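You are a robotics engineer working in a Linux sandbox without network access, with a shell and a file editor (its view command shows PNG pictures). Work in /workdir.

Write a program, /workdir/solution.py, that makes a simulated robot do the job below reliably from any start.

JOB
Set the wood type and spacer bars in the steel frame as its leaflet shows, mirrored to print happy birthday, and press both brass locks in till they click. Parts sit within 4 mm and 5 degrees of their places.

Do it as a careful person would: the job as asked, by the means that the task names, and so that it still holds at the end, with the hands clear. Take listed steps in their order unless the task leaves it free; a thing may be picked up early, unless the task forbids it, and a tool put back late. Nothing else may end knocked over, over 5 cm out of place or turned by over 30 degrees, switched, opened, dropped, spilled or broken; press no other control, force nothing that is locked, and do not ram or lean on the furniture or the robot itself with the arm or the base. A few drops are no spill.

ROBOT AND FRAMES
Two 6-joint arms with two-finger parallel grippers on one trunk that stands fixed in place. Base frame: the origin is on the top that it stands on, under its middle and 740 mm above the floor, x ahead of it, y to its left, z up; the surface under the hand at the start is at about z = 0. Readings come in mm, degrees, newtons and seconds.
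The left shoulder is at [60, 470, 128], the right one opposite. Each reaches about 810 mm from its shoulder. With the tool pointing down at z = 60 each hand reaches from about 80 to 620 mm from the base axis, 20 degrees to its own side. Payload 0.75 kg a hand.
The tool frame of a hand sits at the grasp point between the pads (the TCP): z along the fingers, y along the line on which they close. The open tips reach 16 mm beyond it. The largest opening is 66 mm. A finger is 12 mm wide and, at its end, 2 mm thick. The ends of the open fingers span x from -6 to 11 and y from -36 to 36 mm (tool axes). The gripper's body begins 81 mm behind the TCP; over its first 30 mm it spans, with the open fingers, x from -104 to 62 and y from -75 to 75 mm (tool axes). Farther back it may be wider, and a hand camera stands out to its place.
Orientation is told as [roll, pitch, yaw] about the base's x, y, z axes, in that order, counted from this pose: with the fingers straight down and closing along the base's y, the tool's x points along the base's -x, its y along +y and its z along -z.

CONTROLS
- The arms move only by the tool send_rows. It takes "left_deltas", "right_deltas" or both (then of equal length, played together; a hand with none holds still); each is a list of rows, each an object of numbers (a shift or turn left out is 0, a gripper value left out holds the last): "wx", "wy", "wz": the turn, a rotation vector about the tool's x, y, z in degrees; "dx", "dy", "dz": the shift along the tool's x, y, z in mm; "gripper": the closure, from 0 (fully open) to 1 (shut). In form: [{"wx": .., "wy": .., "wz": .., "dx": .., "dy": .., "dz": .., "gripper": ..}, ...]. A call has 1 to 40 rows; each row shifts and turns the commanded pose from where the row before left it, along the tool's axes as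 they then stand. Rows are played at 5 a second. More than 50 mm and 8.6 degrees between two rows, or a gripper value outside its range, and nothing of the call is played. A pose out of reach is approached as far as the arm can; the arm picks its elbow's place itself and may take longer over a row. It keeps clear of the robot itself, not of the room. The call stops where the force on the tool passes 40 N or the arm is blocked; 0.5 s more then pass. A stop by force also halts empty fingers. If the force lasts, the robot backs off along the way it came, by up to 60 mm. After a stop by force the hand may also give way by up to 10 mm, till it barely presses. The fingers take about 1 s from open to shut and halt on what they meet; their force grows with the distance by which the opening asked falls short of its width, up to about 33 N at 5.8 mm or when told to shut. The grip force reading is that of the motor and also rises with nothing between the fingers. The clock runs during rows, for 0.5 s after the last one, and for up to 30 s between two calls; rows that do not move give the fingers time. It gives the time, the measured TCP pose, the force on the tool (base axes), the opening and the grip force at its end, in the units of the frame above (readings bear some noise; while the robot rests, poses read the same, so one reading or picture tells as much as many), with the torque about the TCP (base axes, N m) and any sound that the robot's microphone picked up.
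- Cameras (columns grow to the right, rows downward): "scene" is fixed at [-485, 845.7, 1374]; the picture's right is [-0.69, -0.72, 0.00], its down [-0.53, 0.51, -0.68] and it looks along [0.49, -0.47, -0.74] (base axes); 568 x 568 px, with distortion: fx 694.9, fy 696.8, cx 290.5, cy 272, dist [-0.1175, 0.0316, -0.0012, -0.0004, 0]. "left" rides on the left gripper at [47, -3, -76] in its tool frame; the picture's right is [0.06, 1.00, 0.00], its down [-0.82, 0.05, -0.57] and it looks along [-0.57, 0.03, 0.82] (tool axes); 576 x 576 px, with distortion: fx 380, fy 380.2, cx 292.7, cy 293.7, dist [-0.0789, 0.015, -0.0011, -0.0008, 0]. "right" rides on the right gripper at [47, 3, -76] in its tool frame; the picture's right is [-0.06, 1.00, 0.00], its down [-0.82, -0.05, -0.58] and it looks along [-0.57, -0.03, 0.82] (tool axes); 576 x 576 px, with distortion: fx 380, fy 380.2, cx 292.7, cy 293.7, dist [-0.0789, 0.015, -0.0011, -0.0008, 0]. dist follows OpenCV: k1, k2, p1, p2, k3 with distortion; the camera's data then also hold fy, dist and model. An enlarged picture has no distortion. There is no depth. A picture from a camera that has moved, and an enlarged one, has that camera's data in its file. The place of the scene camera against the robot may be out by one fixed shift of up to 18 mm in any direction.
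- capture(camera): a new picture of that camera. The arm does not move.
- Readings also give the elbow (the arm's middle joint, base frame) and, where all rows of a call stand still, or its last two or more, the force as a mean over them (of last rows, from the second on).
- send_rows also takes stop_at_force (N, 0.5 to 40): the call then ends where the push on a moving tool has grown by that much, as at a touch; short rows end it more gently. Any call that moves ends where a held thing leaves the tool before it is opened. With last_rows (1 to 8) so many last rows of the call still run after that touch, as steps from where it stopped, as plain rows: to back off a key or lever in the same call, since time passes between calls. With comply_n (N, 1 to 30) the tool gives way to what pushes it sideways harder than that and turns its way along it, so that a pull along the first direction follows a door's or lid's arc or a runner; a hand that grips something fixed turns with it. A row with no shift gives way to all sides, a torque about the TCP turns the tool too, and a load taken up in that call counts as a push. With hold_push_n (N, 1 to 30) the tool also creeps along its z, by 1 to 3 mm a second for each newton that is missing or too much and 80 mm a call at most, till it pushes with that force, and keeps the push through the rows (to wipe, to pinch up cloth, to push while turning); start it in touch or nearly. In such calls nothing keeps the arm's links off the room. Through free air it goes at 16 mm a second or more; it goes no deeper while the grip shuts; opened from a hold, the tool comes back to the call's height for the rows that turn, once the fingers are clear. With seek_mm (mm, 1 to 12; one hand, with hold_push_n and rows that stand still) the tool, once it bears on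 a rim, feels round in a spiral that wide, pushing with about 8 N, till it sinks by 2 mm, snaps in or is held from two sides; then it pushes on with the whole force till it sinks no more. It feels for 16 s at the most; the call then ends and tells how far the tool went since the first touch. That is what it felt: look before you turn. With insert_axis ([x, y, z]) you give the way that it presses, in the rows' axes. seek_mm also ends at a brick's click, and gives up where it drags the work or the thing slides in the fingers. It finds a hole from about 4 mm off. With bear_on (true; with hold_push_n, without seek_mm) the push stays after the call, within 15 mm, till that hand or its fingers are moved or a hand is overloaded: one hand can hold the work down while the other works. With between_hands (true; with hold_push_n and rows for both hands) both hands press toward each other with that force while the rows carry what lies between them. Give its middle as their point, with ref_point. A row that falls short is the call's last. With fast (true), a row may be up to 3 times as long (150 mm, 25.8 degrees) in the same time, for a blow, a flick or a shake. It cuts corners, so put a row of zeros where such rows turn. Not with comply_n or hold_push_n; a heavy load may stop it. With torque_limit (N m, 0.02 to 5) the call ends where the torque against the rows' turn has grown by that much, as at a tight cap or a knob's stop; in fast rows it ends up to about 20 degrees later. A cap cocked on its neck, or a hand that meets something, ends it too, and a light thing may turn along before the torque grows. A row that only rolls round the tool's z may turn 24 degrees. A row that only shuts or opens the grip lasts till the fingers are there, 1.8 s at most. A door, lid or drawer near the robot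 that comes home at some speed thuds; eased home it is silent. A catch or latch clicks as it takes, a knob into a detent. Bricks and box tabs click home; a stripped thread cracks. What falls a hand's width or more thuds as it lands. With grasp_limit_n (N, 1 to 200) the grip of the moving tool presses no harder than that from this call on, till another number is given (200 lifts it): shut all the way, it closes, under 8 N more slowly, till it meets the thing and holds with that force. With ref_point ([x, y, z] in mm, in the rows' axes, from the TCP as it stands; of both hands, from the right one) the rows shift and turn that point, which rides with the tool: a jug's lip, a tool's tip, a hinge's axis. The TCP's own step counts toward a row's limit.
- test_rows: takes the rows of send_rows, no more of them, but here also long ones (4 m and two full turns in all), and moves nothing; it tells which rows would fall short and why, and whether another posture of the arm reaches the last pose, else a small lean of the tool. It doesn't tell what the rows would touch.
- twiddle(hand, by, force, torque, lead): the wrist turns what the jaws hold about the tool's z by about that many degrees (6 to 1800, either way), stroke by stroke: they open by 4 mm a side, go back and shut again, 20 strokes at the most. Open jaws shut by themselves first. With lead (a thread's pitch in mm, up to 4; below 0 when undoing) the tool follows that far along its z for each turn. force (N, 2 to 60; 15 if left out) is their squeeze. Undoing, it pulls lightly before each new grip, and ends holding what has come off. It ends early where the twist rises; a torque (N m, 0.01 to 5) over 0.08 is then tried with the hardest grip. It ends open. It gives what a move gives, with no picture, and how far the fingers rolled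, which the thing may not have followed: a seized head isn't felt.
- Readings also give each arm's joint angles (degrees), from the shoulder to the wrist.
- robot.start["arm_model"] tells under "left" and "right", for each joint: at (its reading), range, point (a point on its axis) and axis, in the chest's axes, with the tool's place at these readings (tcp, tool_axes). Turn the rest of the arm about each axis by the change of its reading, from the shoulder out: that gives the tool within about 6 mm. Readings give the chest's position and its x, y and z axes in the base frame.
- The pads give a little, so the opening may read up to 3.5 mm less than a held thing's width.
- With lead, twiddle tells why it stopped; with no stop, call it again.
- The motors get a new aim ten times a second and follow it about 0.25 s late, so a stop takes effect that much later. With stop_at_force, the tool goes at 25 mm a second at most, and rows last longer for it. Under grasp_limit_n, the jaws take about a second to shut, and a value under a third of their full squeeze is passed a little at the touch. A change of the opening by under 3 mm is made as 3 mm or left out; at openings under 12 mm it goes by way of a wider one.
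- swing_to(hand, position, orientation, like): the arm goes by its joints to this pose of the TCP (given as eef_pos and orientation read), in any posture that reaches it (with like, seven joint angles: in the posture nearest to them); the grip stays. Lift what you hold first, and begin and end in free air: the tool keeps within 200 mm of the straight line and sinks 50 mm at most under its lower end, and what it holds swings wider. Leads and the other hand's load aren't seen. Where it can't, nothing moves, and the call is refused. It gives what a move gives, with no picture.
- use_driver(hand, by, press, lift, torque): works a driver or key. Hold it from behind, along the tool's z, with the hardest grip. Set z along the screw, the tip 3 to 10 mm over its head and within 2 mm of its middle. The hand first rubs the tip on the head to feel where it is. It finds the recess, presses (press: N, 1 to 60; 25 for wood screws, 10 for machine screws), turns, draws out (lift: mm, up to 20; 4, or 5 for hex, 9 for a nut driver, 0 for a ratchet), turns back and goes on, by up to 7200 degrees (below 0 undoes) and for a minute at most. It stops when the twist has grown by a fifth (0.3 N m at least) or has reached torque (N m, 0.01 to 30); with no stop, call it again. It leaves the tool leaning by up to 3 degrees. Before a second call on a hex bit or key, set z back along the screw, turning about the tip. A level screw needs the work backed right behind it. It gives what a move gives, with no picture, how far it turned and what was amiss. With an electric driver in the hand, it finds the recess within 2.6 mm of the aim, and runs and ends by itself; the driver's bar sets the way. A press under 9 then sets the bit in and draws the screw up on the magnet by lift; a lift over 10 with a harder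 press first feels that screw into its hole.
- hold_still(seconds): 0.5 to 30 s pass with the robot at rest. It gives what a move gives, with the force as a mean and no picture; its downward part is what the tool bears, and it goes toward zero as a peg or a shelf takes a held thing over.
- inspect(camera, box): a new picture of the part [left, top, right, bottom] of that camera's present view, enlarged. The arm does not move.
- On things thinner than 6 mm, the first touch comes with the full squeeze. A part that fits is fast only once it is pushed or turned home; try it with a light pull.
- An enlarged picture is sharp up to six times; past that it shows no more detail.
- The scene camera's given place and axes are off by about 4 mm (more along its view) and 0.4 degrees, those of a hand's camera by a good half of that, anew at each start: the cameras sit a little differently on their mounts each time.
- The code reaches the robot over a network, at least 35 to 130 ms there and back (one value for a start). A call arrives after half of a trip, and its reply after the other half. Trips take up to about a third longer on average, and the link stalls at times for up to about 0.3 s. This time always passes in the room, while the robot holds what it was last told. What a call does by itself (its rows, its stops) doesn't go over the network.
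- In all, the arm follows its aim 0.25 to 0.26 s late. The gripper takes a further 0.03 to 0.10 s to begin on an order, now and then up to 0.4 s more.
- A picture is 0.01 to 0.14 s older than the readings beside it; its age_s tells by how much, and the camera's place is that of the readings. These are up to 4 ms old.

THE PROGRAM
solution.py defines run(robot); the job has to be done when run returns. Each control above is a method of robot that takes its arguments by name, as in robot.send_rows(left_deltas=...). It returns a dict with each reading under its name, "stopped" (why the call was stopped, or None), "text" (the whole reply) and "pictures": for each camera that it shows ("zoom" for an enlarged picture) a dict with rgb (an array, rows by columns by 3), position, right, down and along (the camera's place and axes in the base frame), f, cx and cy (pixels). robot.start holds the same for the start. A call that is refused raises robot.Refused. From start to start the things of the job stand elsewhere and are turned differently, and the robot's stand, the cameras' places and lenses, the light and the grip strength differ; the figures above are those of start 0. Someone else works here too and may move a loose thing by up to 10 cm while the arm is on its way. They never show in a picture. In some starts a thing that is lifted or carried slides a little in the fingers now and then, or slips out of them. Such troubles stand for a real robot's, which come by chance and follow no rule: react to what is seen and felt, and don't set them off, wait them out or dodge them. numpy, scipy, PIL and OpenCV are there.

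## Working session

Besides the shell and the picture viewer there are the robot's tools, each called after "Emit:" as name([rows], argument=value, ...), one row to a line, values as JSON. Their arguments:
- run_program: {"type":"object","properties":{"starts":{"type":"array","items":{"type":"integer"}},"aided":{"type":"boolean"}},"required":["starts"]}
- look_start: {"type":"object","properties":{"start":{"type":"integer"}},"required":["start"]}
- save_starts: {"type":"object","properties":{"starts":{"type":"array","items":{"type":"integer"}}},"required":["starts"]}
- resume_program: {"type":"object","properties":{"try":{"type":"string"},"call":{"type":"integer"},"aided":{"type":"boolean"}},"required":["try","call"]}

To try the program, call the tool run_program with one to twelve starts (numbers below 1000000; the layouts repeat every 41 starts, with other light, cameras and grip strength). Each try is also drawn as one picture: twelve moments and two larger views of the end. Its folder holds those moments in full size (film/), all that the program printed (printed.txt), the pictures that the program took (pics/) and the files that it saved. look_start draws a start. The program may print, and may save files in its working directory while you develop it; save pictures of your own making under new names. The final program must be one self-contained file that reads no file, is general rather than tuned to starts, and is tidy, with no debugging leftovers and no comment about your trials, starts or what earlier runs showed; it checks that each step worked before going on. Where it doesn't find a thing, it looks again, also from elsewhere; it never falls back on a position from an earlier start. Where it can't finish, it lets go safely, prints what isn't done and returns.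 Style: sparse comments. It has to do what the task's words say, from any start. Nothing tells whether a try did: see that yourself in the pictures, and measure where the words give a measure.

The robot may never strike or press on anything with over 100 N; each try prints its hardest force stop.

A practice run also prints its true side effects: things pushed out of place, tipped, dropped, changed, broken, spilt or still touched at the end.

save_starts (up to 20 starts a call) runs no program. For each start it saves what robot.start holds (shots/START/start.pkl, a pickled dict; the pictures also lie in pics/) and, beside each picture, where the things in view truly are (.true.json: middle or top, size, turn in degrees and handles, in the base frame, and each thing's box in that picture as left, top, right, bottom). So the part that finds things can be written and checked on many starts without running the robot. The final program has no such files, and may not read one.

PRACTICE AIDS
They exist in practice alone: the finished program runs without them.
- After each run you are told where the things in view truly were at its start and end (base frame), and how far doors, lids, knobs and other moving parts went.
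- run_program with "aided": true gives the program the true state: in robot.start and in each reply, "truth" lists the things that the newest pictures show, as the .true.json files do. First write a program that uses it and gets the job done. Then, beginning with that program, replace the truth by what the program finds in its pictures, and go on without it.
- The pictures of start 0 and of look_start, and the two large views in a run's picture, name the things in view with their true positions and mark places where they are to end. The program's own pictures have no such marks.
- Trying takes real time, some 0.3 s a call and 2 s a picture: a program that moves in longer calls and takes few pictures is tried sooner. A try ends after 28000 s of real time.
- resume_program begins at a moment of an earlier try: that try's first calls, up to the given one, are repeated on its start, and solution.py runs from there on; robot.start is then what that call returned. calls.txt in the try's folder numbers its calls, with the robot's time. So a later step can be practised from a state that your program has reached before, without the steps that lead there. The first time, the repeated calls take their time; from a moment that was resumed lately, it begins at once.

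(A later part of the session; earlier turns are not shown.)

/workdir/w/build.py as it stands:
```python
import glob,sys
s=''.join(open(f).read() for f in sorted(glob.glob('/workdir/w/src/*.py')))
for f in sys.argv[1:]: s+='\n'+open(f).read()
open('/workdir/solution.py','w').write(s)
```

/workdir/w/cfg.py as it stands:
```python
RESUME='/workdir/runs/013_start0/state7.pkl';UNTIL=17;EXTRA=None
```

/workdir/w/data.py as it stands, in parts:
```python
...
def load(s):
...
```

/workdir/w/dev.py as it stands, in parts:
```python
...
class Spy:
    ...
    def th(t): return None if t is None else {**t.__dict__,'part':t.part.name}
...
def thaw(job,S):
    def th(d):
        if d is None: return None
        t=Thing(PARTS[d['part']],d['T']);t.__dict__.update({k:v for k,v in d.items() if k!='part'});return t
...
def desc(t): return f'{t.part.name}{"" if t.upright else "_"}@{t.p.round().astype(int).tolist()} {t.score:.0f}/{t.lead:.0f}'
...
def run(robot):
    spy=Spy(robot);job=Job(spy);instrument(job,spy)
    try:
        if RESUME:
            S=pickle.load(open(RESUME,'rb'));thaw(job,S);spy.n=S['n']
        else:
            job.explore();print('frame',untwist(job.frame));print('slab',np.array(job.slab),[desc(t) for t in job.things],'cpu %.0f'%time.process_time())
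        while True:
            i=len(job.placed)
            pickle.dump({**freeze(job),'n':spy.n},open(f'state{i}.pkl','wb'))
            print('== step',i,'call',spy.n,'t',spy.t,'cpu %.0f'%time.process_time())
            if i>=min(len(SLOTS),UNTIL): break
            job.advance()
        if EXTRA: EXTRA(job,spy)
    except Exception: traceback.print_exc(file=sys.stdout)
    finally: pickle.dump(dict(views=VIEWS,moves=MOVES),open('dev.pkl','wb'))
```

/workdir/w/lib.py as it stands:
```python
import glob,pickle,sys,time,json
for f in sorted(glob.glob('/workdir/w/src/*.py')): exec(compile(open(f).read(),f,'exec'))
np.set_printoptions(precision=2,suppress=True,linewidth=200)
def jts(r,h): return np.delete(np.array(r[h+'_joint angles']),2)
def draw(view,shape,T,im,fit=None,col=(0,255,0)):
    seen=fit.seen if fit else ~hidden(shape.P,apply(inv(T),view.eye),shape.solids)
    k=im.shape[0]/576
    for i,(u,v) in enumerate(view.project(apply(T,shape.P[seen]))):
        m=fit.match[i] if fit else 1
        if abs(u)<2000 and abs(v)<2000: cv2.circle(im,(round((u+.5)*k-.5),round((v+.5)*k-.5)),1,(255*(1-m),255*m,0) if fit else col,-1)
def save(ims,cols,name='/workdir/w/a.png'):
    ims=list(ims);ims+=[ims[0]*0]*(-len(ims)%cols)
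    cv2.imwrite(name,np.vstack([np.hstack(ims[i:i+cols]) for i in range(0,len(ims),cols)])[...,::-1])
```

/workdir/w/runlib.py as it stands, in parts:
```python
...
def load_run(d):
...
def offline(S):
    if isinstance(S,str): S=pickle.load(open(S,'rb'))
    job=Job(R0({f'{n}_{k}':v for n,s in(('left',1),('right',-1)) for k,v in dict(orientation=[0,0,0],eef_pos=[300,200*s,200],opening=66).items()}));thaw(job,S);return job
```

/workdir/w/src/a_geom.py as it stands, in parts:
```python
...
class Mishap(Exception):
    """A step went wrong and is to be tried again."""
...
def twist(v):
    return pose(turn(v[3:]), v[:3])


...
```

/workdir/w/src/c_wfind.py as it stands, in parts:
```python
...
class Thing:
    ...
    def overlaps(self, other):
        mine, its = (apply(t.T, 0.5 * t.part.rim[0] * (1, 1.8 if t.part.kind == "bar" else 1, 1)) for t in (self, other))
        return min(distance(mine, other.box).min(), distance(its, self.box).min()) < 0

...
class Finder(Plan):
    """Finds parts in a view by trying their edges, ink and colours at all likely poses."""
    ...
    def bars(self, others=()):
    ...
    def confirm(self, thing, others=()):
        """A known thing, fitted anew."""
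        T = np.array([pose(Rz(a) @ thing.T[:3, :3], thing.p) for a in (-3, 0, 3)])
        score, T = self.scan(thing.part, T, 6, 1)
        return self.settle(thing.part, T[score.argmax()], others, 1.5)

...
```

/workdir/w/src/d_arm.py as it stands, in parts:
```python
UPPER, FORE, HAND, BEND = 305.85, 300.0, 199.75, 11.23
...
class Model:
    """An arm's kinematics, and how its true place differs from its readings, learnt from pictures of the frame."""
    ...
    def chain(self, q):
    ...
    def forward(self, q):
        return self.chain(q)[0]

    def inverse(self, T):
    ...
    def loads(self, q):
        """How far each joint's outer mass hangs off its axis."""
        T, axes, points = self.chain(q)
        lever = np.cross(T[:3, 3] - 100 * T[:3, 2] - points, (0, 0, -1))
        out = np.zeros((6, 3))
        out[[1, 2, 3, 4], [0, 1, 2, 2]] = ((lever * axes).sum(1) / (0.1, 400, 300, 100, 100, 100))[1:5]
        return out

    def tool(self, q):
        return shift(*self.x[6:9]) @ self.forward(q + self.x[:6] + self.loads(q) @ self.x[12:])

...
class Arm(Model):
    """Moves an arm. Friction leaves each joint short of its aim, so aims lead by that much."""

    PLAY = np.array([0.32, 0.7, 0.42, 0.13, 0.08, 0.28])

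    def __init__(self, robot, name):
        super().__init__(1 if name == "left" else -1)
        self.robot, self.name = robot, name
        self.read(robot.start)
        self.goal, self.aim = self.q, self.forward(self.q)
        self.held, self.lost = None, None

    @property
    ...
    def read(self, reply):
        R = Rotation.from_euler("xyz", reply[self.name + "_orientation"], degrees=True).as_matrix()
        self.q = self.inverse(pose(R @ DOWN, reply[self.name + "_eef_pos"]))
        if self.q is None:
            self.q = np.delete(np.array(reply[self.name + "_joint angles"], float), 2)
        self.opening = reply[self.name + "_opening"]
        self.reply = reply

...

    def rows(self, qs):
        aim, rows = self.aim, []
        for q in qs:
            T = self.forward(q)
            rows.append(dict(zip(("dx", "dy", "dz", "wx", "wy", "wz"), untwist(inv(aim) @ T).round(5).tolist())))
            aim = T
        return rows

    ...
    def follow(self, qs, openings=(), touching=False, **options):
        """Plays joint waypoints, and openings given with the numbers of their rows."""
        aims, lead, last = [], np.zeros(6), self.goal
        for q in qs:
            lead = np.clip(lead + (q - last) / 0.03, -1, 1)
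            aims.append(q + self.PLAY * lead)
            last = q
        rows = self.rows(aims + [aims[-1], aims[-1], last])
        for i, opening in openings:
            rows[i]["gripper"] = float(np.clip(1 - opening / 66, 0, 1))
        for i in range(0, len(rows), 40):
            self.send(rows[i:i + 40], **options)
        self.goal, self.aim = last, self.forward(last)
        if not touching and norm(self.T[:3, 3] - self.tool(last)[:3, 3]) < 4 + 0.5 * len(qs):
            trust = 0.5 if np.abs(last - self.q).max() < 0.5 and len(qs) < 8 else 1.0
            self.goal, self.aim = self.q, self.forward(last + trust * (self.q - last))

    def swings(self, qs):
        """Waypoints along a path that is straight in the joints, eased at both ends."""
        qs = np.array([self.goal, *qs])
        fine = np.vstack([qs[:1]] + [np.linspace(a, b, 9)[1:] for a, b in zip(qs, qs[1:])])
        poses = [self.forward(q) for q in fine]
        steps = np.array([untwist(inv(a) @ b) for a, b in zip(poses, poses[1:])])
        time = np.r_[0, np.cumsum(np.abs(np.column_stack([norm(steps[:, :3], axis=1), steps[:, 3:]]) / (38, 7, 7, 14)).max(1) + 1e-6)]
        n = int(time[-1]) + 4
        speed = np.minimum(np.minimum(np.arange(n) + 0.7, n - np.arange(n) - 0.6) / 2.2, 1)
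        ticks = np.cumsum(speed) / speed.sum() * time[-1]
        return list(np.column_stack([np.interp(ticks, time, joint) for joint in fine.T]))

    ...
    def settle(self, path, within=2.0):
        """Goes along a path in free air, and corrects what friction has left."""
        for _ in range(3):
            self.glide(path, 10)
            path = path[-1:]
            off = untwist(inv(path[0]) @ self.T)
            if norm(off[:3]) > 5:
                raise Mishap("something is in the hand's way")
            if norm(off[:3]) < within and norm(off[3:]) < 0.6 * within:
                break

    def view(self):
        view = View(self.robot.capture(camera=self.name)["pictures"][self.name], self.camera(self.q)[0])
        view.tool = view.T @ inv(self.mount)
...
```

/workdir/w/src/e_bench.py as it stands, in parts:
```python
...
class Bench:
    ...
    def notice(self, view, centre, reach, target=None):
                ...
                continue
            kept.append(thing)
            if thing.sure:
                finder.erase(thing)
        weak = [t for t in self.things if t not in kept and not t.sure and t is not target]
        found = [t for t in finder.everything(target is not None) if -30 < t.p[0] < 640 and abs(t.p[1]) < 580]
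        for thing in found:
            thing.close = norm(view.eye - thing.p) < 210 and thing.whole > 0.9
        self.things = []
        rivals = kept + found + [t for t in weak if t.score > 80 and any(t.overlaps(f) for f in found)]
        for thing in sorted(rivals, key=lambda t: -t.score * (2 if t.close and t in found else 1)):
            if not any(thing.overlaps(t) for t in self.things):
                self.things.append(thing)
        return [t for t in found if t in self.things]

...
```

```bash
cd /workdir/w; cat > x1.py <<'E'
exec(open('/workdir/w/runlib.py').read())
from scipy.optimize import least_squares
M=pickle.load(open('/workdir/runs/013_start0/dev.pkl','rb'))['moves']
for side,nm in((1,'left'),(-1,'right')):
    m=Model(side);A=None;D=[]
    for n,name,g0,a0,qs,q,t,h in M:
        if name!=nm: continue
        if A is None: A=m.forward(g0);aim=A.copy();q00=g0
        last=qs[-1];A=A@inv(aim)@m.forward(last);aim=m.forward(last)
        if not t and norm(m.forward(q)[:3,3]-aim[:3,3])<4+.4*len(qs):
            trust=0.5 if np.abs(last-q).max()<.5 and len(qs)<8 else 1
            aim=m.forward(last+trust*(q-last))
        if not t: D.append((A.copy(),q,len(qs),last-g0))
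    def feats(q):
        T,ax,p=m.chain(q);el=p[2];w=p[3];sh=p[0]
        def tq(j,c): return np.cross(c-p[j],(0,0,-1))@ax[j]/300
        return np.array([tq(1,el),tq(1,w),tq(1,T[:3,3]-100*T[:3,2]),tq(2,w),tq(2,T[:3,3]-100*T[:3,2]),tq(3,T[:3,3]-100*T[:3,2]),tq(4,T[:3,3]-100*T[:3,2])])
    def res(x):
        E=twist(x[:6]);out=[]
        for A,q,n,dq in D:
            f=feats(q)*x[6:13];r=q-m.inverse(E@A);r[1]-=f[:3].sum();r[2]-=f[3:5].sum();r[3]-=f[5];r[4]-=f[6];out.append(r)
        return np.ravel(out)
    for use in(0,1):
        s=least_squares(lambda x:np.r_[res(x),x[6:]*(100 if not use else .02)],np.zeros(13),loss='soft_l1',f_scale=.3);r=res(s.x).reshape(-1,6)
        print(nm,len(D),s.x,'rms',r.std(0),'mean',r.mean(0))
    big=np.array([d[2]>8 for d in D]);dq=np.array([d[3] for d in D])
    print(' long',r[big].std(0),'short',r[~big].std(0),'corr with dir',(r*np.sign(dq))[big].mean(0),(r*np.sign(dq))[~big].mean(0))
    print(' start offset',m.inverse(twist(s.x[:6])@m.forward(q00))-q00)
E
python3 x1.py
```

```text
left 50 [ 0.83 -2.17  1.11 -0.3  -0.06  0.11  0.    0.    0.    0.    0.    0.    0.  ] rms [0.22 0.44 0.29 0.35 0.25 0.26] mean [-0.02  0.06  0.24  0.    0.1  -0.09]
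left 50 [ 3.53 -5.13  7.25 -1.17 -0.88  0.08  0.7  -0.56  0.98  0.36  0.34  1.61  0.99] rms [0.13 0.18 0.21 0.14 0.19 0.18] mean [ 0.   -0.01  0.   -0.01 -0.02 -0.05]
 long [0.16 0.22 0.19 0.11 0.15 0.17] short [0.09 0.14 0.24 0.15 0.21 0.18] corr with dir [ 0.05  0.02  0.01  0.05  0.   -0.05] [-0.03  0.01  0.02 -0.02 -0.03 -0.01]
 start offset [ 0.02 -0.85 -0.7  -0.02  0.08  0.09]
right 73 [ 1.98 -0.58 -1.38 -0.09 -0.14 -0.    0.    0.    0.    0.    0.    0.    0.  ] rms [0.24 0.39 0.35 0.33 0.31 0.31] mean [ 0.01  0.1   0.23  0.03  0.13 -0.01]
right 73 [ 3.65  2.37  4.99  0.73 -0.71 -0.04  0.56 -0.48  0.85  1.34 -0.69  1.44  1.27] rms [0.22 0.21 0.27 0.16 0.27 0.24] mean [ 0.01 -0.   -0.    0.01 -0.06 -0.04]
 long [0.31 0.18 0.27 0.16 0.26 0.3 ] short [0.14 0.22 0.27 0.15 0.27 0.2 ] corr with dir [ 0.01  0.03  0.02  0.02 -0.09 -0.08] [-0.02 -0.08 -0.02 -0.05 -0.03 -0.01]
 start offset [-0.12 -0.68 -0.35 -0.06  0.01 -0.09]
```

```bash
cd /workdir/w; cat > x1.py <<'E'
exec(open('/workdir/w/runlib.py').read())
from scipy.optimize import least_squares
M=pickle.load(open('/workdir/runs/013_start0/dev.pkl','rb'))['moves'];DD=[]
for side,nm in((1,'left'),(-1,'right')):
    m=Model(side);A=None;D=[]
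    for n,name,g0,a0,qs,q,t,h in M:
        if name!=nm: continue
        if A is None: A=m.forward(g0);aim=A.copy();q00=g0
        last=qs[-1];A=A@inv(aim)@m.forward(last);aim=m.forward(last)
        if not t and norm(m.forward(q)[:3,3]-aim[:3,3])<4+.4*len(qs):
            trust=0.5 if np.abs(last-q).max()<.5 and len(qs)<8 else 1
            aim=m.forward(last+trust*(q-last))
        if not t: D.append((A.copy(),q,len(qs),last-g0))
    DD.append((m,D,q00))
def res(x,mode):
    out=[]
    for k,(m,D,q00) in enumerate(DD):
        E=twist(x[6*k:6*k+6])
        for A,q,n,dq in D:
            r=q-m.inverse(E@A)-m.loads(q)@x[12:15]
            if mode: r[1]-=x[15]*np.sin(np.radians(q[1]+BEND))
            out.append(r)
    return np.ravel(out)
for mode in(0,1):
    s=least_squares(lambda x:res(x,mode),np.zeros(16),loss='soft_l1',f_scale=.3);r=res(s.x,mode).reshape(-1,6)
    print(s.x,'rms',r.std(0),'mean',r.mean(0))
    for k,(m,D,q00) in enumerate(DD): print(q00-m.inverse(twist(s.x[6*k:6*k+6])@m.forward(q00))-m.loads(q00)@s.x[12:15])
E
python3 x1.py
```

```text
[ 3.52 -5.22  7.36 -1.2  -0.91  0.1   3.91  2.66  6.06  0.87 -0.82 -0.04  0.97  0.6   0.48  0.  ] rms [0.19 0.22 0.27 0.15 0.24 0.22] mean [ 0.01 -0.03  0.    0.01 -0.05 -0.05]
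[-0.02 -0.22  0.02  0.02 -0.03 -0.12]
[ 0.13 -0.01 -0.24  0.06 -0.01  0.1 ]
[ 3.34 -4.96  6.76 -1.12 -0.82  0.09  3.75  2.38  5.45  0.78 -0.76 -0.02  0.58  0.61  0.47  0.6 ] rms [0.2  0.2  0.26 0.15 0.24 0.22] mean [ 0.01 -0.01  0.    0.01 -0.05 -0.04]
[-0.01  0.12  0.02  0.   -0.03 -0.1 ]
[ 0.12  0.23 -0.23  0.07 -0.02  0.11]
```

```bash
cd /workdir/w; cat > ed.py <<'E'
def sub(f,a,b,n=1):
    f='/workdir/w/'+f;s=open(f).read(); assert s.count(a)==n,(f,a,s.count(a)); open(f,'w').write(s.replace(a,b))
def between(f,a,b,new):
    f='/workdir/w/'+f;s=open(f).read(); i=s.index(a); j=s.index(b,i) if b else len(s); open(f,'w').write(s[:i]+new+s[j:])
E
python3 - <<'E'
from ed import *
f='src/d_arm.py'
sub(f,'''Friction leaves each joint short of its aim, so aims lead by that much."""

    PLAY = np.array([0.32, 0.7, 0.42, 0.13, 0.08, 0.28])
''','''Weight and friction leave each joint short of its aim, so aims lead by that much."""

    PLAY = np.array([0.32, 0.7, 0.42, 0.13, 0.08, 0.28])
    SAG = np.array([0.97, 0.6, 0.48])
''')
sub(f,'''        self.goal, self.aim = self.q, self.forward(self.q)
        self.held, self.lost = None, None
''','''        self.goal, self.aim, self.adrift = self.q, self.aim_for(self.q), False
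        self.held, self.lost = None, None
''')
sub(f,'''    def rows(self, qs):''','''    def aim_for(self, q):
        return self.forward(q - self.loads(q) @ self.SAG)

    def rows(self, qs):''')
sub(f,"            T = self.forward(q)\n            rows","            T = self.aim_for(q)\n            rows")
sub(f,"            self.goal, self.aim = self.q, self.forward(self.q)\n        if self.held","            self.goal, self.aim, self.adrift = self.q, self.aim_for(self.q), True\n        if self.held")
between(f,"        self.goal, self.aim = last, self.forward(last)\n","    def swings",'''        self.goal, self.aim = last, self.aim_for(last)
        if not touching and norm(self.T[:3, 3] - self.tool(last)[:3, 3]) < (5 if len(qs) < 12 else 25):
            trust = 1.0 if self.adrift or np.abs(last - self.q).max() > 0.9 else 0.3
            self.goal, self.aim, self.adrift = self.q, self.aim_for(last + trust * (self.q - last)), False

''')
sub('src/d_arm.py','''            if norm(off[:3]) > 5:
                raise Mishap("something is in the hand's way")
            if norm(off[:3]) < within and norm(off[3:]) < 0.6 * within:
                break
''','''            if norm(off[:3]) < within and norm(off[3:]) < 0.6 * within:
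                break
        if norm(off[:3]) > 5:
            raise Mishap("something is in the hand's way")
''')
sub('dev.py',"thaw(job,S);spy.n=S['n']","""thaw(job,S);spy.n=S['n']
            if 'adrift' not in S['arms'][0]:
                for a in job.arms: a.aim=a.aim_for(a.q);a.adrift=True""")
E
cat > x1.py <<'E'
exec(open('/workdir/w/runlib.py').read())
V,M=load_run('/workdir/runs/014_start0')
for n in (244,248,252):
    v=V[n];job=offline(v.state);th=min((t for t in job.things if t.part.name=='bar'),key=lambda t:norm(t.p-v.eye))
    f=Finder(v,th.p,140,job.rests_at);print(n,desc(th),[desc(t) for t in f.bars()],desc(f.confirm(th)))
    V[n].o=f.orange
save([V[n].rgb for n in (244,248,252)]+[cv2.resize(np.dstack([V[n].o*255]*3).astype(np.uint8),(576,576)) for n in (244,248,252)],3)
E
python3 x1.py
```

```text
244 bar@[455, -292, 18] 600/240 ['bar@[454, -292, 16] 520/208'] bar@[453, -291, 16] 433/0
248 bar@[502, 290, 17] 535/214 ['bar@[503, 290, 19] 394/158'] bar@[503, 290, 19] 394/0
252 bar@[455, -292, 18] 600/240 ['bar@[454, -292, 17] 510/204'] bar@[453, -292, 17] 509/0
```

View /workdir/w/a.png

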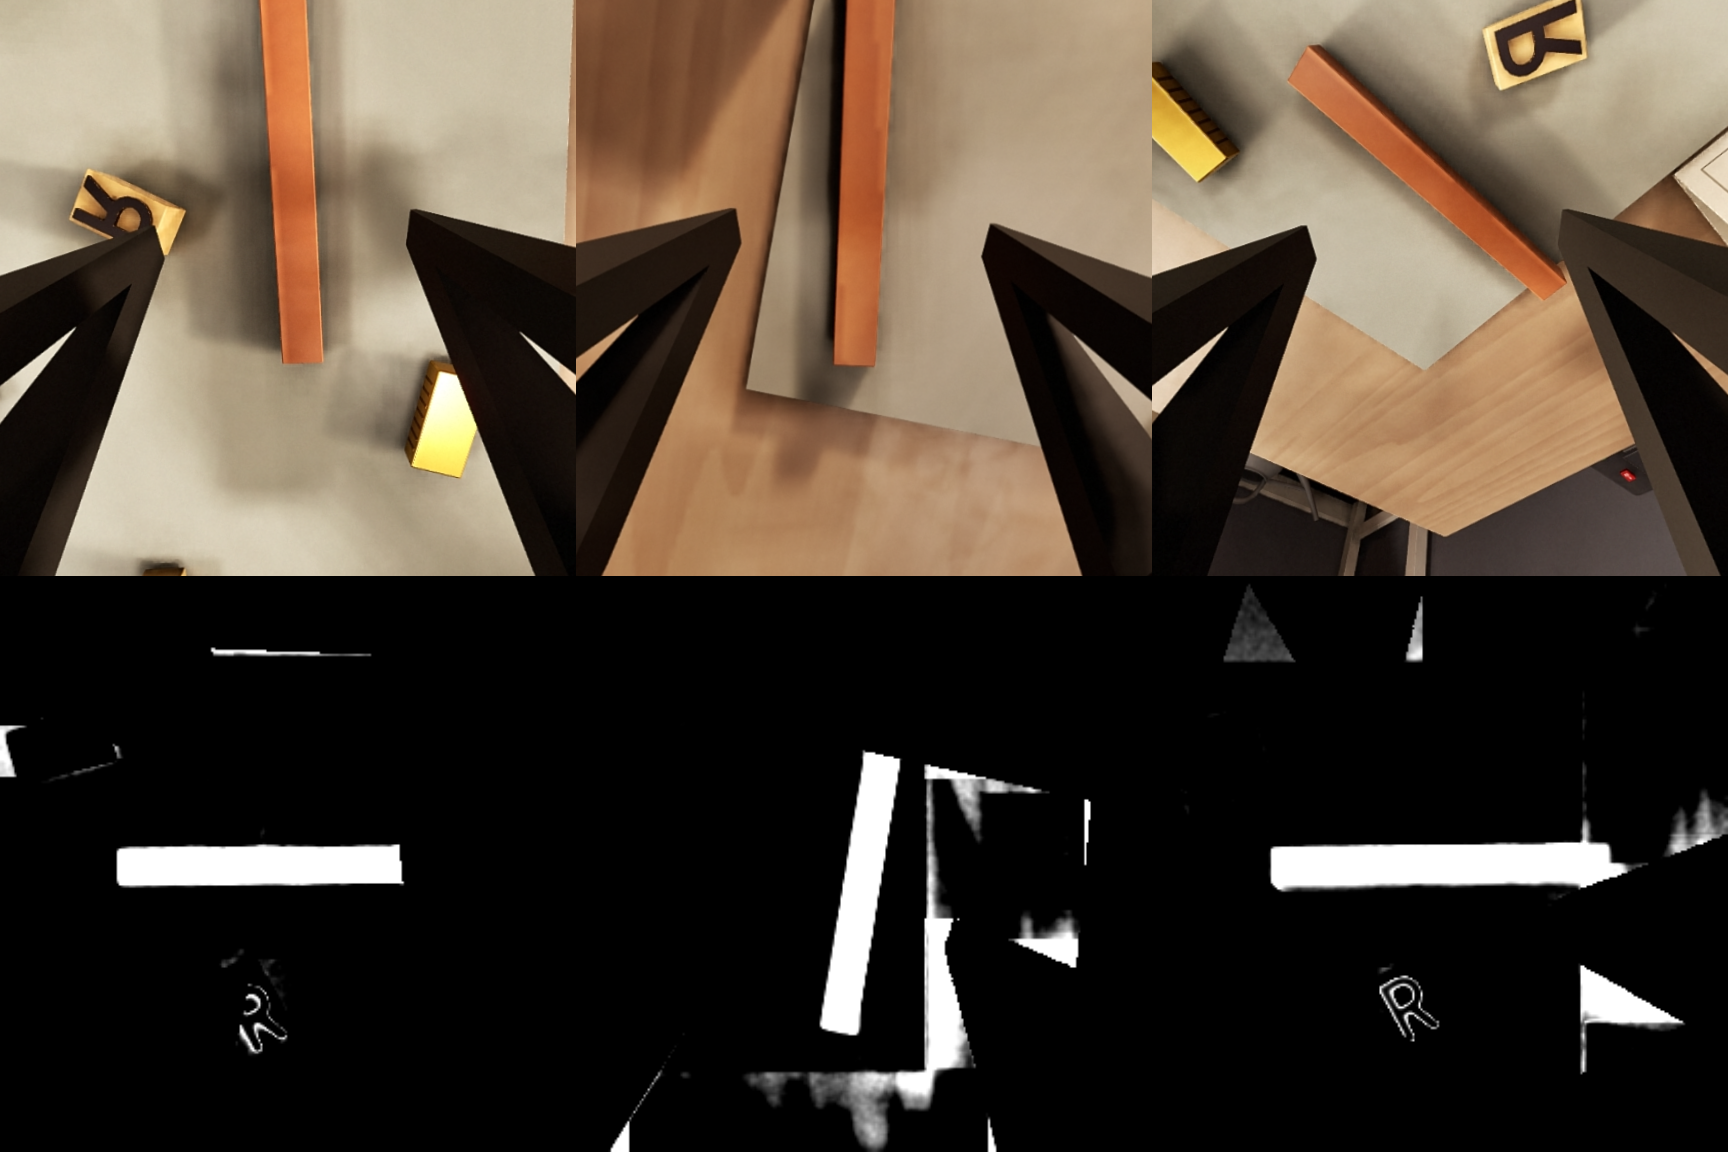

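```bash
cd /workdir/w; python3 - <<'E'
from ed import *
sub('src/e_bench.py','''        self.things = []
        rivals = kept +''','''        if target in kept and any(t.overlaps(target) and t.whole > 0.6 and t.score > 0.5 * target.score for t in found):
            kept.remove(target)
        self.things = []
        rivals = kept +''')
E
tail -3 ../runs/014_start0/calls.txt; head -2 ../runs/014_start0/calls.txt
echo "RESUME='/workdir/runs/014_start0/state13.pkl';UNTIL=18;EXTRA=None" > cfg.py; python3 build.py dev.py cfg.py
```

```text
344 803.1 s capture
345 804.0 s test_rows
346 807.3 s send_rows
1 2.8 s send_rows
2 6.3 s send_rows
```

Emit:
resume_program(try="runs/014_start0", call=340)

```text
start 0: the program ran to its end; ended at 998 s after 84 calls; force stops 0; side effects: none; picture: runs/015_start0/film.png
truly, at the start (base frame, mm): steel type frame middle [325.0, 0.0, 17.0], turned -90.0 degrees; flower block middle [470.0, -24.0, 21.0], turned 157.0 degrees; letter h block middle [214.0, -128.0, 21.0], turned -82.0 degrees; letter a block middle [279.0, 426.0, 12.0], turned -93.0 degrees; letter p block middle [479.0, -337.0, 21.0], turned 104.0 degrees; letter p block middle [295.0, -131.0, 21.0], turned 142.0 degrees; letter y block middle [196.0, -232.0, 21.0], turned 42.0 degrees; flower block middle [482.0, 107.0, 21.0], turned -151.0 degrees; letter b block middle [247.0, -213.0, 21.0], turned -87.0 degrees; letter i block middle [330.0, 380.0, 21.0], turned -34.0 degrees; letter r block middle [439.0, -222.0, 21.0], turned 151.0 degrees; letter t block middle [155.0, 201.0, 12.0], turned -92.0 degrees; letter h block middle [493.0, 41.0, 21.0], turned 61.0 degrees; letter d block middle [136.0, 304.0, 12.0], turned -80.0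 degrees; letter a block middle [124.0, -134.0, 12.0], turned 67.0 degrees; letter y block middle [378.0, 390.0, 21.0], turned 46.0 degrees
truly, at the end (base frame, mm): steel type frame middle [325.0, 0.0, 17.0], turned -90.0 degrees; flower block middle [358.0, -68.0, 25.0], turned -90.0 degrees; letter h block middle [358.0, -43.0, 25.0], turned 90.0 degrees; letter a block middle [297.0, 187.0, 21.0], turned 164.0 degrees; letter p block middle [358.0, 22.0, 25.0], turned -90.0 degrees; letter p block middle [358.0, 2.0, 25.0], turned -90.0 degrees; letter y block middle [196.0, -232.0, 21.0], turned 42.0 degrees; flower block middle [358.0, 66.0, 25.0], turned 90.0 degrees; letter b block middle [300.0, -72.0, 25.0], turned -90.0 degrees; letter i block middle [303.0, -55.0, 25.0], turned 90.0 degrees; letter r block middle [295.0, -39.0, 25.0], turned -90.0 degrees; letter t block middle [298.0, -18.0, 25.0], turned -89.0 degrees; letter h block middle [296.0, 3.0, 25.0], turned 90.0 degrees; letter d block middle [136.0, 304.0, 12.0], turned -80.0 degrees; letter a block middle [358.0, -20.0, 25.0], turned -90.0 degrees; letter y block middle [358.0, 42.0, 25.0], turned -90.0 degrees
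== step 13 call 340 t 794.4 cpu 1
  [344] inspect H@[492, 37, 20] 168/67 -> H@[492, 39, 19] 199/55
  [348] pick right True open 32.9/34.0 tilt 33 q [ 47.  45.  53.  10.  50. 161.] 
  [350] sight F [324.1  -3.3   9.2  -0.   -0.1  -0.4] G [0.3 4.9 0.3] pad [0.6 0.5 3.2] q0.77
      [-1.4  7.6  1.6 -0.   0.3  0.3] (0, np.float64(6.094312997767858), 2.5, 0)
      [-0.6  1.   2.9  0.4 -0.3  0.1] (0, -3, 2, 0)
      [-0.6  1.9  2.   0.6 -0.4  0.3] (0, -2, -2.5, 0)
  [358] sight F [324.1  -2.8   9.2  -0.2   0.   -0.4] None
      [-10.9   0.6   0.1   0.    0.    0.1] H 0.82 n117 free 0.85 [ 0.1  0.1  1.6  0.6 -0.1  0. ]
== step 14 call 358 t 832.2 cpu 4
  [361] inspect D@[138, 304, 9] 174/49 -> D@[138, 305, 8] 107/6
  [363] inspect D@[138, 305, 8] 107/6 -> B@[138, 306, 9] 115/5
  [365] inspect flower_@[282, 422, 12] 180/29 -> A_@[282, 423, 12] 135/54
  [370] pick left True open 32.9/34.0 tilt 41 q [-22.  -6. 138.  36.  75.  50.] rest [301.9 183.1  19. ]
  [377] inspect lock@[143, 524, 11] 44/8 -> None
  [379] inspect A@[302, 183, 19] 100/0 -> A@[298, 185, 18] 166/66
  [382] inspect lock_@[343, -351, 17] 253/2 -> lock_@[343, -349, 16] 227/27
Traceback (most recent call last):
  File "solution.py", line 1554, in run
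    job.advance()
    ~~~~~~~~~~~^^
  File "solution.py", line 1491, in advance
    arm = self.fetch(slot.part.name, self.frame @ slot.T)
  File "solution.py", line 1339, in fetch
    seen = self.inspect(thing, self.plan(thing, place) if wanted else None)
  File "solution.py", line 1528, in g
    out=f(self,*a,**k);post(self,out,*a,**k);return out
  File "solution.py", line 1254, in inspect
    self.travel(grasp.arm, above(grasp.T, 60), 66)
    ~~~~~~~~~~~^^^^^^^^^^^^^^^^^^^^^^^^^^^^^^^^^^^
  File "solution.py", line 968, in travel
    raise Mishap("the arm did not get through")
<run_path>.Mishap: the arm did not get through
```

```bash
cd /workdir/w; cat > x1.py <<'E'
exec(open('/workdir/w/runlib.py').read())
V,M=load_run('/workdir/runs/015_start0')
print(list(V))
for n,name,g0,a0,qs,q,t,h in M:
    m=Model(1 if name=='left' else -1)
    if not t: print(n,name,len(qs),t,h,'cmd',m.forward(qs[-1])[:3,3],'err',m.forward(q)[:3,3]-m.forward(qs[-1])[:3,3],'eq',np.round(q-qs[-1],2), qs[-1].round())
save([V[n].rgb for n in list(V)[3:9]],3)
E
python3 x1.py
```

```text
[344, 350, 358, 361, 363, 365, 372, 377, 379, 382, 385, 387, 389, 391]
341 left 14 False False cmd [252.19 344.38 229.6 ] err [2.01 0.72 1.5 ] eq [-0.4  -0.02 -0.27 -0.03 -0.12 -0.82] [ 35. -24. 113.  -2.  92.  40.]
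343 right 16 False False cmd [488.3   30.82  96.43] err [-4.3  -0.12 -3.33] eq [ 0.24 -0.53  1.56  0.22 -0.8  -0.1 ] [ 47.  45.  52.   9.  51. 162.]
346 right 9 False False cmd [487.79  32.45  52.47] err [ 1.11  1.35 -0.67] eq [-0.04  0.49 -0.77  0.17  0.29  0.02] [ 47.  47.  57.  11.  43. 160.]
348 right 6 False True cmd [487.54  32.54  95.45] err [ 0.76  0.16 -2.25] eq [-0.02  0.37 -0.3  -0.08  0.08  0.05] [ 47.  45.  53.  10.  50. 161.]
349 right 9 False True cmd [296.05  -0.47  79.68] err [ 2.15 -0.03  0.02] eq [-0.3   0.23 -0.37  0.24  0.35 -0.16] [ 57.  21.  96.  28.  38. 127.]
351 right 2 False True cmd [297.31  -0.51  64.84] err [2.29 0.51 1.56] eq [-0.19  0.05 -0.37 -0.05  0.15  0.22] [ 57.  23.  95.  26.  38. 129.]
352 right 1 False True cmd [297.31  -0.51  64.84] err [ 1.29 -1.19 -0.94] eq [-0.08  0.02  0.08 -0.48 -0.09  0.37] [ 57.  23.  95.  26.  38. 129.]
353 right 1 False True cmd [297.31  -0.51  64.84] err [-0.81  0.81  0.06] eq [ 0.1   0.06 -0.09  0.09  0.04  0.02] [ 57.  23.  95.  26.  38. 129.]
357 right 14 False False cmd [296.41  -4.75  95.7 ] err [-1.21  0.05 -0.8 ] eq [ 0.11  0.02  0.1   0.03 -0.    0.18] [ 57.  20.  94.  25.  41. 130.]
359 right 13 False False cmd [ 249.02 -336.95  231.03] err [-0.32  1.25  1.77] eq [ 0.41 -0.16 -0.22 -0.13 -0.    0.26] [ 35. -25. 114.   1.  90.  32.]
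360 left 9 False False cmd [141.79 303.55  84.33] err [-0.59 -0.65 -0.43] eq [-0.23 -0.02  0.1   0.5  -0.27 -0.42] [ 65. -26. 144.  -1.  63. -10.]
362 left 5 False False cmd [137.72 310.95  82.73] err [-1.32 -0.75  0.17] eq [ 0.25  0.03 -0.06  0.24  0.06  0.14] [ 66. -27. 145.  -2.  64.  11.]
364 left 9 False False cmd [274.88 453.62  79.75] err [-1.48 -0.82 -0.85] eq [ 0.45  0.04  0.09 -0.4   0.08  0.79] [ -13.  -16.  139.   20.   64. -108.]
366 left 16 False False cmd [276.98 433.39  82.48] err [-0.28  0.21 -1.08] eq [-0.02  0.1   0.11 -0.05 -0.21  0.33] [-22.  -6. 138.  36.  75.  50.]
367 left 9 False False cmd [276.41 432.57  39.97] err [-1.71 -0.67 -1.87] eq [ 0.09  0.31  0.23 -0.07 -0.16  0.15] [-22.   1. 140.  39.  67.  43.]
368 left 1 False False cmd [276.41 432.57  39.97] err [1.79 0.73 0.03] eq [ 0.06 -0.1  -0.14  0.02 -0.33 -0.17] [-22.   1. 140.  39.  67.  43.]
370 left 6 False True cmd [276.98 433.39  82.48] err [-0.88  0.51  1.32] eq [-0.11 -0.61  0.17 -0.16  0.02 -0.16] [-22.  -6. 138.  36.  75.  50.]
371 left 21 False True cmd [314.4  185.37  67.29] err [ 0.2   0.43 -1.99] eq [-0.05  0.28 -0.01 -0.05 -0.05  0.  ] [  39.   42.   71.   19.  114. -150.]
373 left 3 False True cmd [312.02 186.59  39.02] err [-0.52 -0.79  0.68] eq [ 0.1   0.22 -0.34  0.17  0.48  0.01] [  39.   47.   70.   19.  115. -151.]
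375 left 14 False False cmd [311.56 186.18  83.26] err [-1.16  0.82 -0.86] eq [-0.   -0.19  0.58 -0.03 -0.32 -0.22] [  39.   43.   68.   21.  121. -149.]
376 left 17 False False cmd [172.53 525.14  80.41] err [16.97 -8.34  3.79] eq [ 2.71  2.8  -3.38  1.63  1.47 -7.61] [-13. -14. 142.  -8.  83.  -5.]
378 left 15 False False cmd [309.03 166.71  89.58] err [ 0.87  2.59 -0.98] eq [-0.17  0.04  0.26 -0.29  0.08  0.21] [ 55.  24.  85.  -8.  91. -14.]
380 left 10 False False cmd [252.19 344.38 229.6 ] err [-1.49  1.22 -0.1 ] eq [ 0.11 -0.44  0.36 -0.17 -0.03  0.59] [ 35. -24. 113.  -2.  92.  40.]
381 right 11 False False cmd [ 347.66 -320.96   84.79] err [ 0.04 -0.74 -0.99] eq [-0.01  0.2   0.01 -0.17  0.06 -0.18] [ 35.   9. 109. -12.  77. 142.]
383 right 11 False False cmd [ 249.02 -336.95  231.03] err [0.08 0.55 1.57] eq [ 0.06 -0.24 -0.11  0.05 -0.13 -0.09] [ 35. -25. 114.   1.  90.  32.]
384 left 11 False False cmd [443.5  136.12 222.46] err [0.2  1.48 1.04] eq [-0.15 -0.22  0.18  0.03  0.03  0.07] [ 42.  37.  36.  -2. 109. -13.]
386 left 9 False False cmd [440.86 356.88 224.13] err [ 1.94  1.12 -1.03] eq [-0.14  0.26 -0.14 -0.19 -0.18 -0.  ] [ 17.   8.  80.  -2.  93. -37.]
388 left 8 False False cmd [279.84 436.46 226.34] err [ 0.86 -0.36  3.66] eq [ 0.04 -0.21 -0.54  0.01  0.17  0.01] [ 10. -25. 115.  -2.  91. -45.]
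390 left 9 False False cmd [114.76 364.14 227.45] err [-0.46  1.16 -0.95] eq [-0.22 -0.42  0.35  0.11 -0.12  0.03] [ 65. -46. 127.  -2. 100.  10.]
392 left 8 False False cmd [ 76.42 191.99 225.68] err [34.48 90.51  8.72] eq [-11.61 -15.66  10.97   0.27   5.28 -11.31] [ 88. -14. 106.  -2.  90.  33.]
393 left 5 False False cmd [ 88.13 198.52 225.75] err [34.27 88.48 11.35] eq [-12.47 -15.25   9.9    0.03   5.22 -12.  ] [ 85. -15. 107.  -2.  90.  15.]
394 left 6 False False cmd [ 66.72 182.66 225.57] err [44.58 95.14  8.43] eq [-12.98 -16.42  12.02  -0.15   5.03 -28.7 ] [ 90. -13. 104.  -2.  90.  50.]
395 left 7 False False cmd [101.05 201.81 225.77] err [47.85 84.29  8.33] eq [-16.55 -12.43   8.5   -0.18   4.45 -31.95] [ 82. -16. 107.  -2.  90.  -2.]
396 left 8 False False cmd [264.03 245.48 225.37] err [55.27 33.62  4.73] eq [-10.8    3.76  -4.85  -1.02   1.55 -26.74] [ 49. -10. 101.  -2.  90.  -6.]
397 left 5 False False cmd [275.62 251.9  225.33] err [55.28 32.    5.07] eq [-10.34   4.44  -5.72  -0.93   1.81 -26.07] [ 46.  -9. 101.  -2.  90. -23.]
398 left 6 False False cmd [254.47 236.21 225.36] err [52.03 41.09  6.94] eq [-11.72   1.72  -3.1   -0.84   1.55 -27.37] [ 51. -10. 101.  -2.  90.  11.]
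399 left 7 False False cmd [288.46 255.04 225.24] err [56.94 27.46  5.56] eq [ -9.52   5.56  -7.21  -0.88   2.19 -25.03] [ 44.  -8.  99.  -2.  90. -41.]
400 left 10 False False cmd [252.19 344.38 229.6 ] err [80.81 36.32  9.2 ] eq [-14.56  10.72 -11.11  -1.1    0.14 -30.04] [ 35. -24. 113.  -2.  92.  40.]
401 left 4 False False cmd [252.19 344.38 229.6 ] err [80.81 36.32  9.2 ] eq [-14.56  10.72 -11.11  -1.1    0.14 -30.13] [ 35. -24. 113.  -2.  92.  40.]
402 left 4 False False cmd [252.19 344.38 229.6 ] err [80.71 36.22  9.1 ] eq [-14.54  10.71 -11.08  -1.1    0.12 -30.11] [ 35. -24. 113.  -2.  92.  40.]
403 left 4 False False cmd [252.19 344.38 229.6 ] err [80.71 36.22  9.1 ] eq [-14.54  10.71 -11.08  -1.1    0.12 -30.11] [ 35. -24. 113.  -2.  92.  40.]
404 left 4 False False cmd [252.19 344.38 229.6 ] err [80.71 36.22  9.1 ] eq [-14.54  10.71 -11.08  -1.1    0.12 -30.11] [ 35. -24. 113.  -2.  92.  40.]
405 left 4 False False cmd [252.19 344.38 229.6 ] err [80.61 36.22  9.1 ] eq [-14.53  10.69 -11.06  -1.1    0.12 -30.1 ] [ 35. -24. 113.  -2.  92.  40.]
406 left 4 False False cmd [252.19 344.38 229.6 ] err [80.61 36.22  9.1 ] eq [-14.53  10.69 -11.06  -1.1    0.12 -30.1 ] [ 35. -24. 113.  -2.  92.  40.]
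407 left 4 False False cmd [252.19 344.38 229.6 ] err [80.61 36.22  9.1 ] eq [-14.53  10.69 -11.06  -1.1    0.12 -30.1 ] [ 35. -24. 113.  -2.  92.  40.]
408 left 4 False False cmd [252.19 344.38 229.6 ] err [80.61 36.22  9.1 ] eq [-14.53  10.69 -11.06  -1.1    0.12 -30.1 ] [ 35. -24. 113.  -2.  92.  40.]
409 left 4 False False cmd [252.19 344.38 229.6 ] err [80.61 36.22  9.1 ] eq [-14.53  10.69 -11.06  -1.1    0.12 -30.1 ] [ 35. -24. 113.  -2.  92.  40.]
410 left 4 False False cmd [252.19 344.38 229.6 ] err [80.61 36.22  9.1 ] eq [-14.53  10.69 -11.06  -1.1    0.12 -30.1 ] [ 35. -24. 113.  -2.  92.  40.]
411 left 4 False False cmd [252.19 344.38 229.6 ] err [80.51 36.22  9.1 ] eq [-14.52  10.67 -11.04  -1.1    0.12 -30.09] [ 35. -24. 113.  -2.  92.  40.]
412 left 4 False False cmd [252.19 344.38 229.6 ] err [80.51 36.12  9.1 ] eq [-14.51  10.68 -11.05  -1.1    0.12 -30.08] [ 35. -24. 113.  -2.  92.  40.]
413 left 4 False False cmd [252.19 344.38 229.6 ] err [80.51 36.12  9.1 ] eq [-14.51  10.68 -11.05  -1.1    0.12 -30.08] [ 35. -24. 113.  -2.  92.  40.]
414 left 4 False False cmd [252.19 344.38 229.6 ] err [80.51 36.12  9.1 ] eq [-14.51  10.68 -11.05  -1.1    0.12 -30.08] [ 35. -24. 113.  -2.  92.  40.]
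415 left 4 False False cmd [252.19 344.38 229.6 ] err [80.51 36.12  9.1 ] eq [-14.51  10.68 -11.05  -1.1    0.12 -30.08] [ 35. -24. 113.  -2.  92.  40.]
416 left 4 False False cmd [252.19 344.38 229.6 ] err [80.51 36.12  9.1 ] eq [-14.51  10.68 -11.05  -1.1    0.12 -30.08] [ 35. -24. 113.  -2.  92.  40.]
417 left 4 False False cmd [252.19 344.38 229.6 ] err [80.51 36.12  9.1 ] eq [-14.51  10.68 -11.05  -1.1    0.12 -30.08] [ 35. -24. 113.  -2.  92.  40.]
418 left 4 False False cmd [252.19 344.38 229.6 ] err [80.51 36.12  9.1 ] eq [-14.51  10.68 -11.05  -1.1    0.12 -30.08] [ 35. -24. 113.  -2.  92.  40.]
419 left 4 False False cmd [252.19 344.38 229.6 ] err [80.51 36.12  9.1 ] eq [-14.51  10.68 -11.05  -1.1    0.12 -30.08] [ 35. -24. 113.  -2.  92.  40.]
420 left 4 False False cmd [252.19 344.38 229.6 ] err [80.51 36.12  9.1 ] eq [-14.51  10.68 -11.05  -1.1    0.12 -30.08] [ 35. -24. 113.  -2.  92.  40.]
421 left 4 False False cmd [252.19 344.38 229.6 ] err [80.51 36.12  9.2 ] eq [-14.51  10.68 -11.07  -1.1    0.14 -30.08] [ 35. -24. 113.  -2.  92.  40.]
422 left 4 False False cmd [252.19 344.38 229.6 ] err [80.51 36.12  9.2 ] eq [-14.51  10.68 -11.07  -1.1    0.14 -30.08] [ 35. -24. 113.  -2.  92.  40.]
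423 left 4 False False cmd [252.19 344.38 229.6 ] err [80.51 36.12  9.2 ] eq [-14.51  10.68 -11.07  -1.1    0.14 -30.08] [ 35. -24. 113.  -2.  92.  40.]
424 left 9 False False cmd [141.65 305.03  82.73] err [73.75 70.57 10.27] eq [-32.43  -2.1   -0.76   0.1    2.33 -48.18] [ 65. -26. 144.  -2.  62.  -9.]
```

View /workdir/w/a.png

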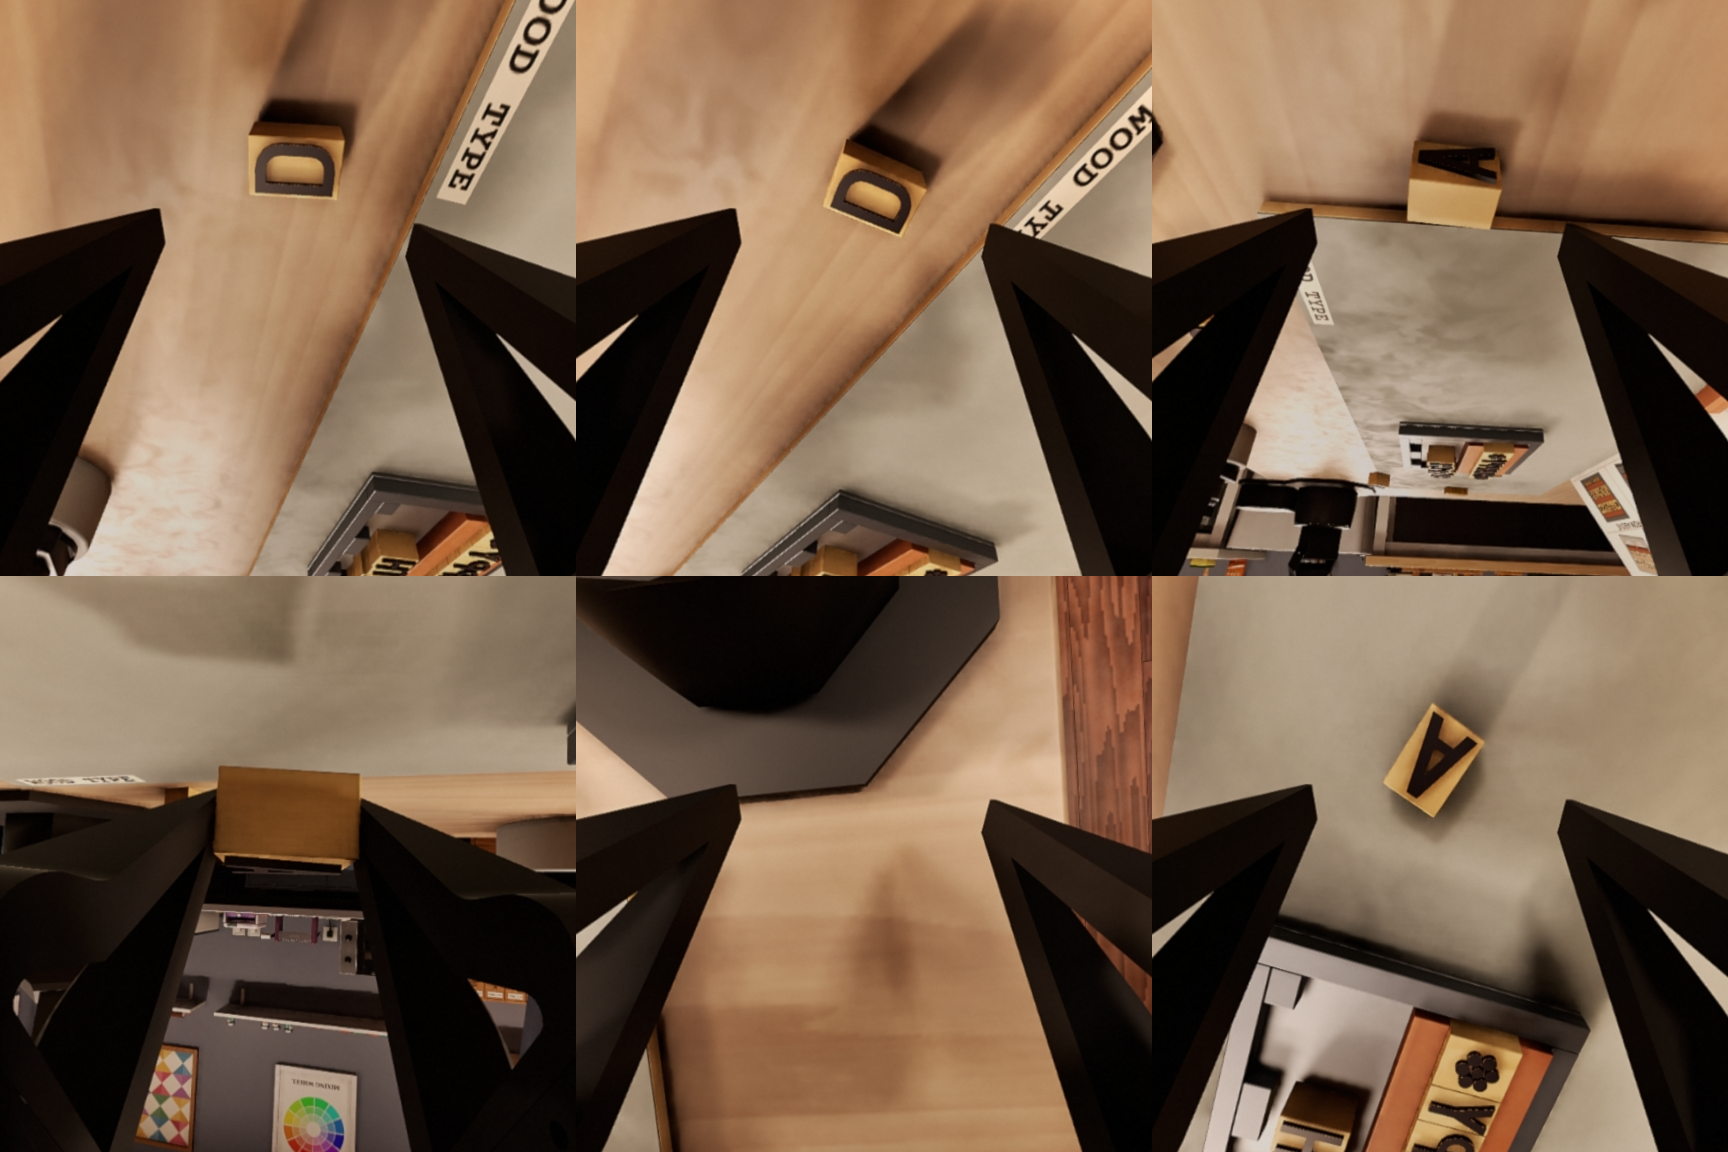

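```bash
cd /workdir/w; cat > x_short.py <<'E'
np.set_printoptions(precision=1,suppress=True,linewidth=200)
def run(robot):
    arm=Arm(robot,'left')
    def go(q,fast,tag):
        qs=arm.swings([np.array(q,float)])
        if not fast: qs=[x for a,b in zip([arm.goal]+qs,qs) for x in((a+b)/2,b)]
        t=robot.test_rows(left_deltas=arm.rows(qs[:38]))['text']
        try: arm.follow(qs,**(dict(fast=True) if fast else {}))
        except Mishap as e: print('mishap',e)
        print(tag,len(qs),'err',arm.q-q,'stopped',arm.reply['stopped'],'\n TEST',t[:330],'\n TEXT',arm.reply['text'].split('left_eef_pos')[0][:500],list(arm.reply) if tag=='a' else '')
        if np.abs(arm.q-q).max()>3:
            arm.read(robot.send_rows(left_deltas=[dict(dz=-1.)]*3));print(' still',arm.q-q)
            arm.goal,arm.aim=arm.q,arm.aim_for(arm.q)
    for fast in(0,1):
        go([65,-46,127,-2,100,10],fast,'a');go([88,-14,106,-2,90,33],fast,'b');go([35,-24,113,-2,92,40],fast,'c')
    go([-13,-14,142,-8,83,-5],1,'d');go([35,-24,113,-2,92,40],1,'e')
    go([-13,-14,142,-8,83,-5],0,'d');go([35,-24,113,-2,92,40],0,'e')
E
python3 build.py x_short.py
```

```text
(no output)
```

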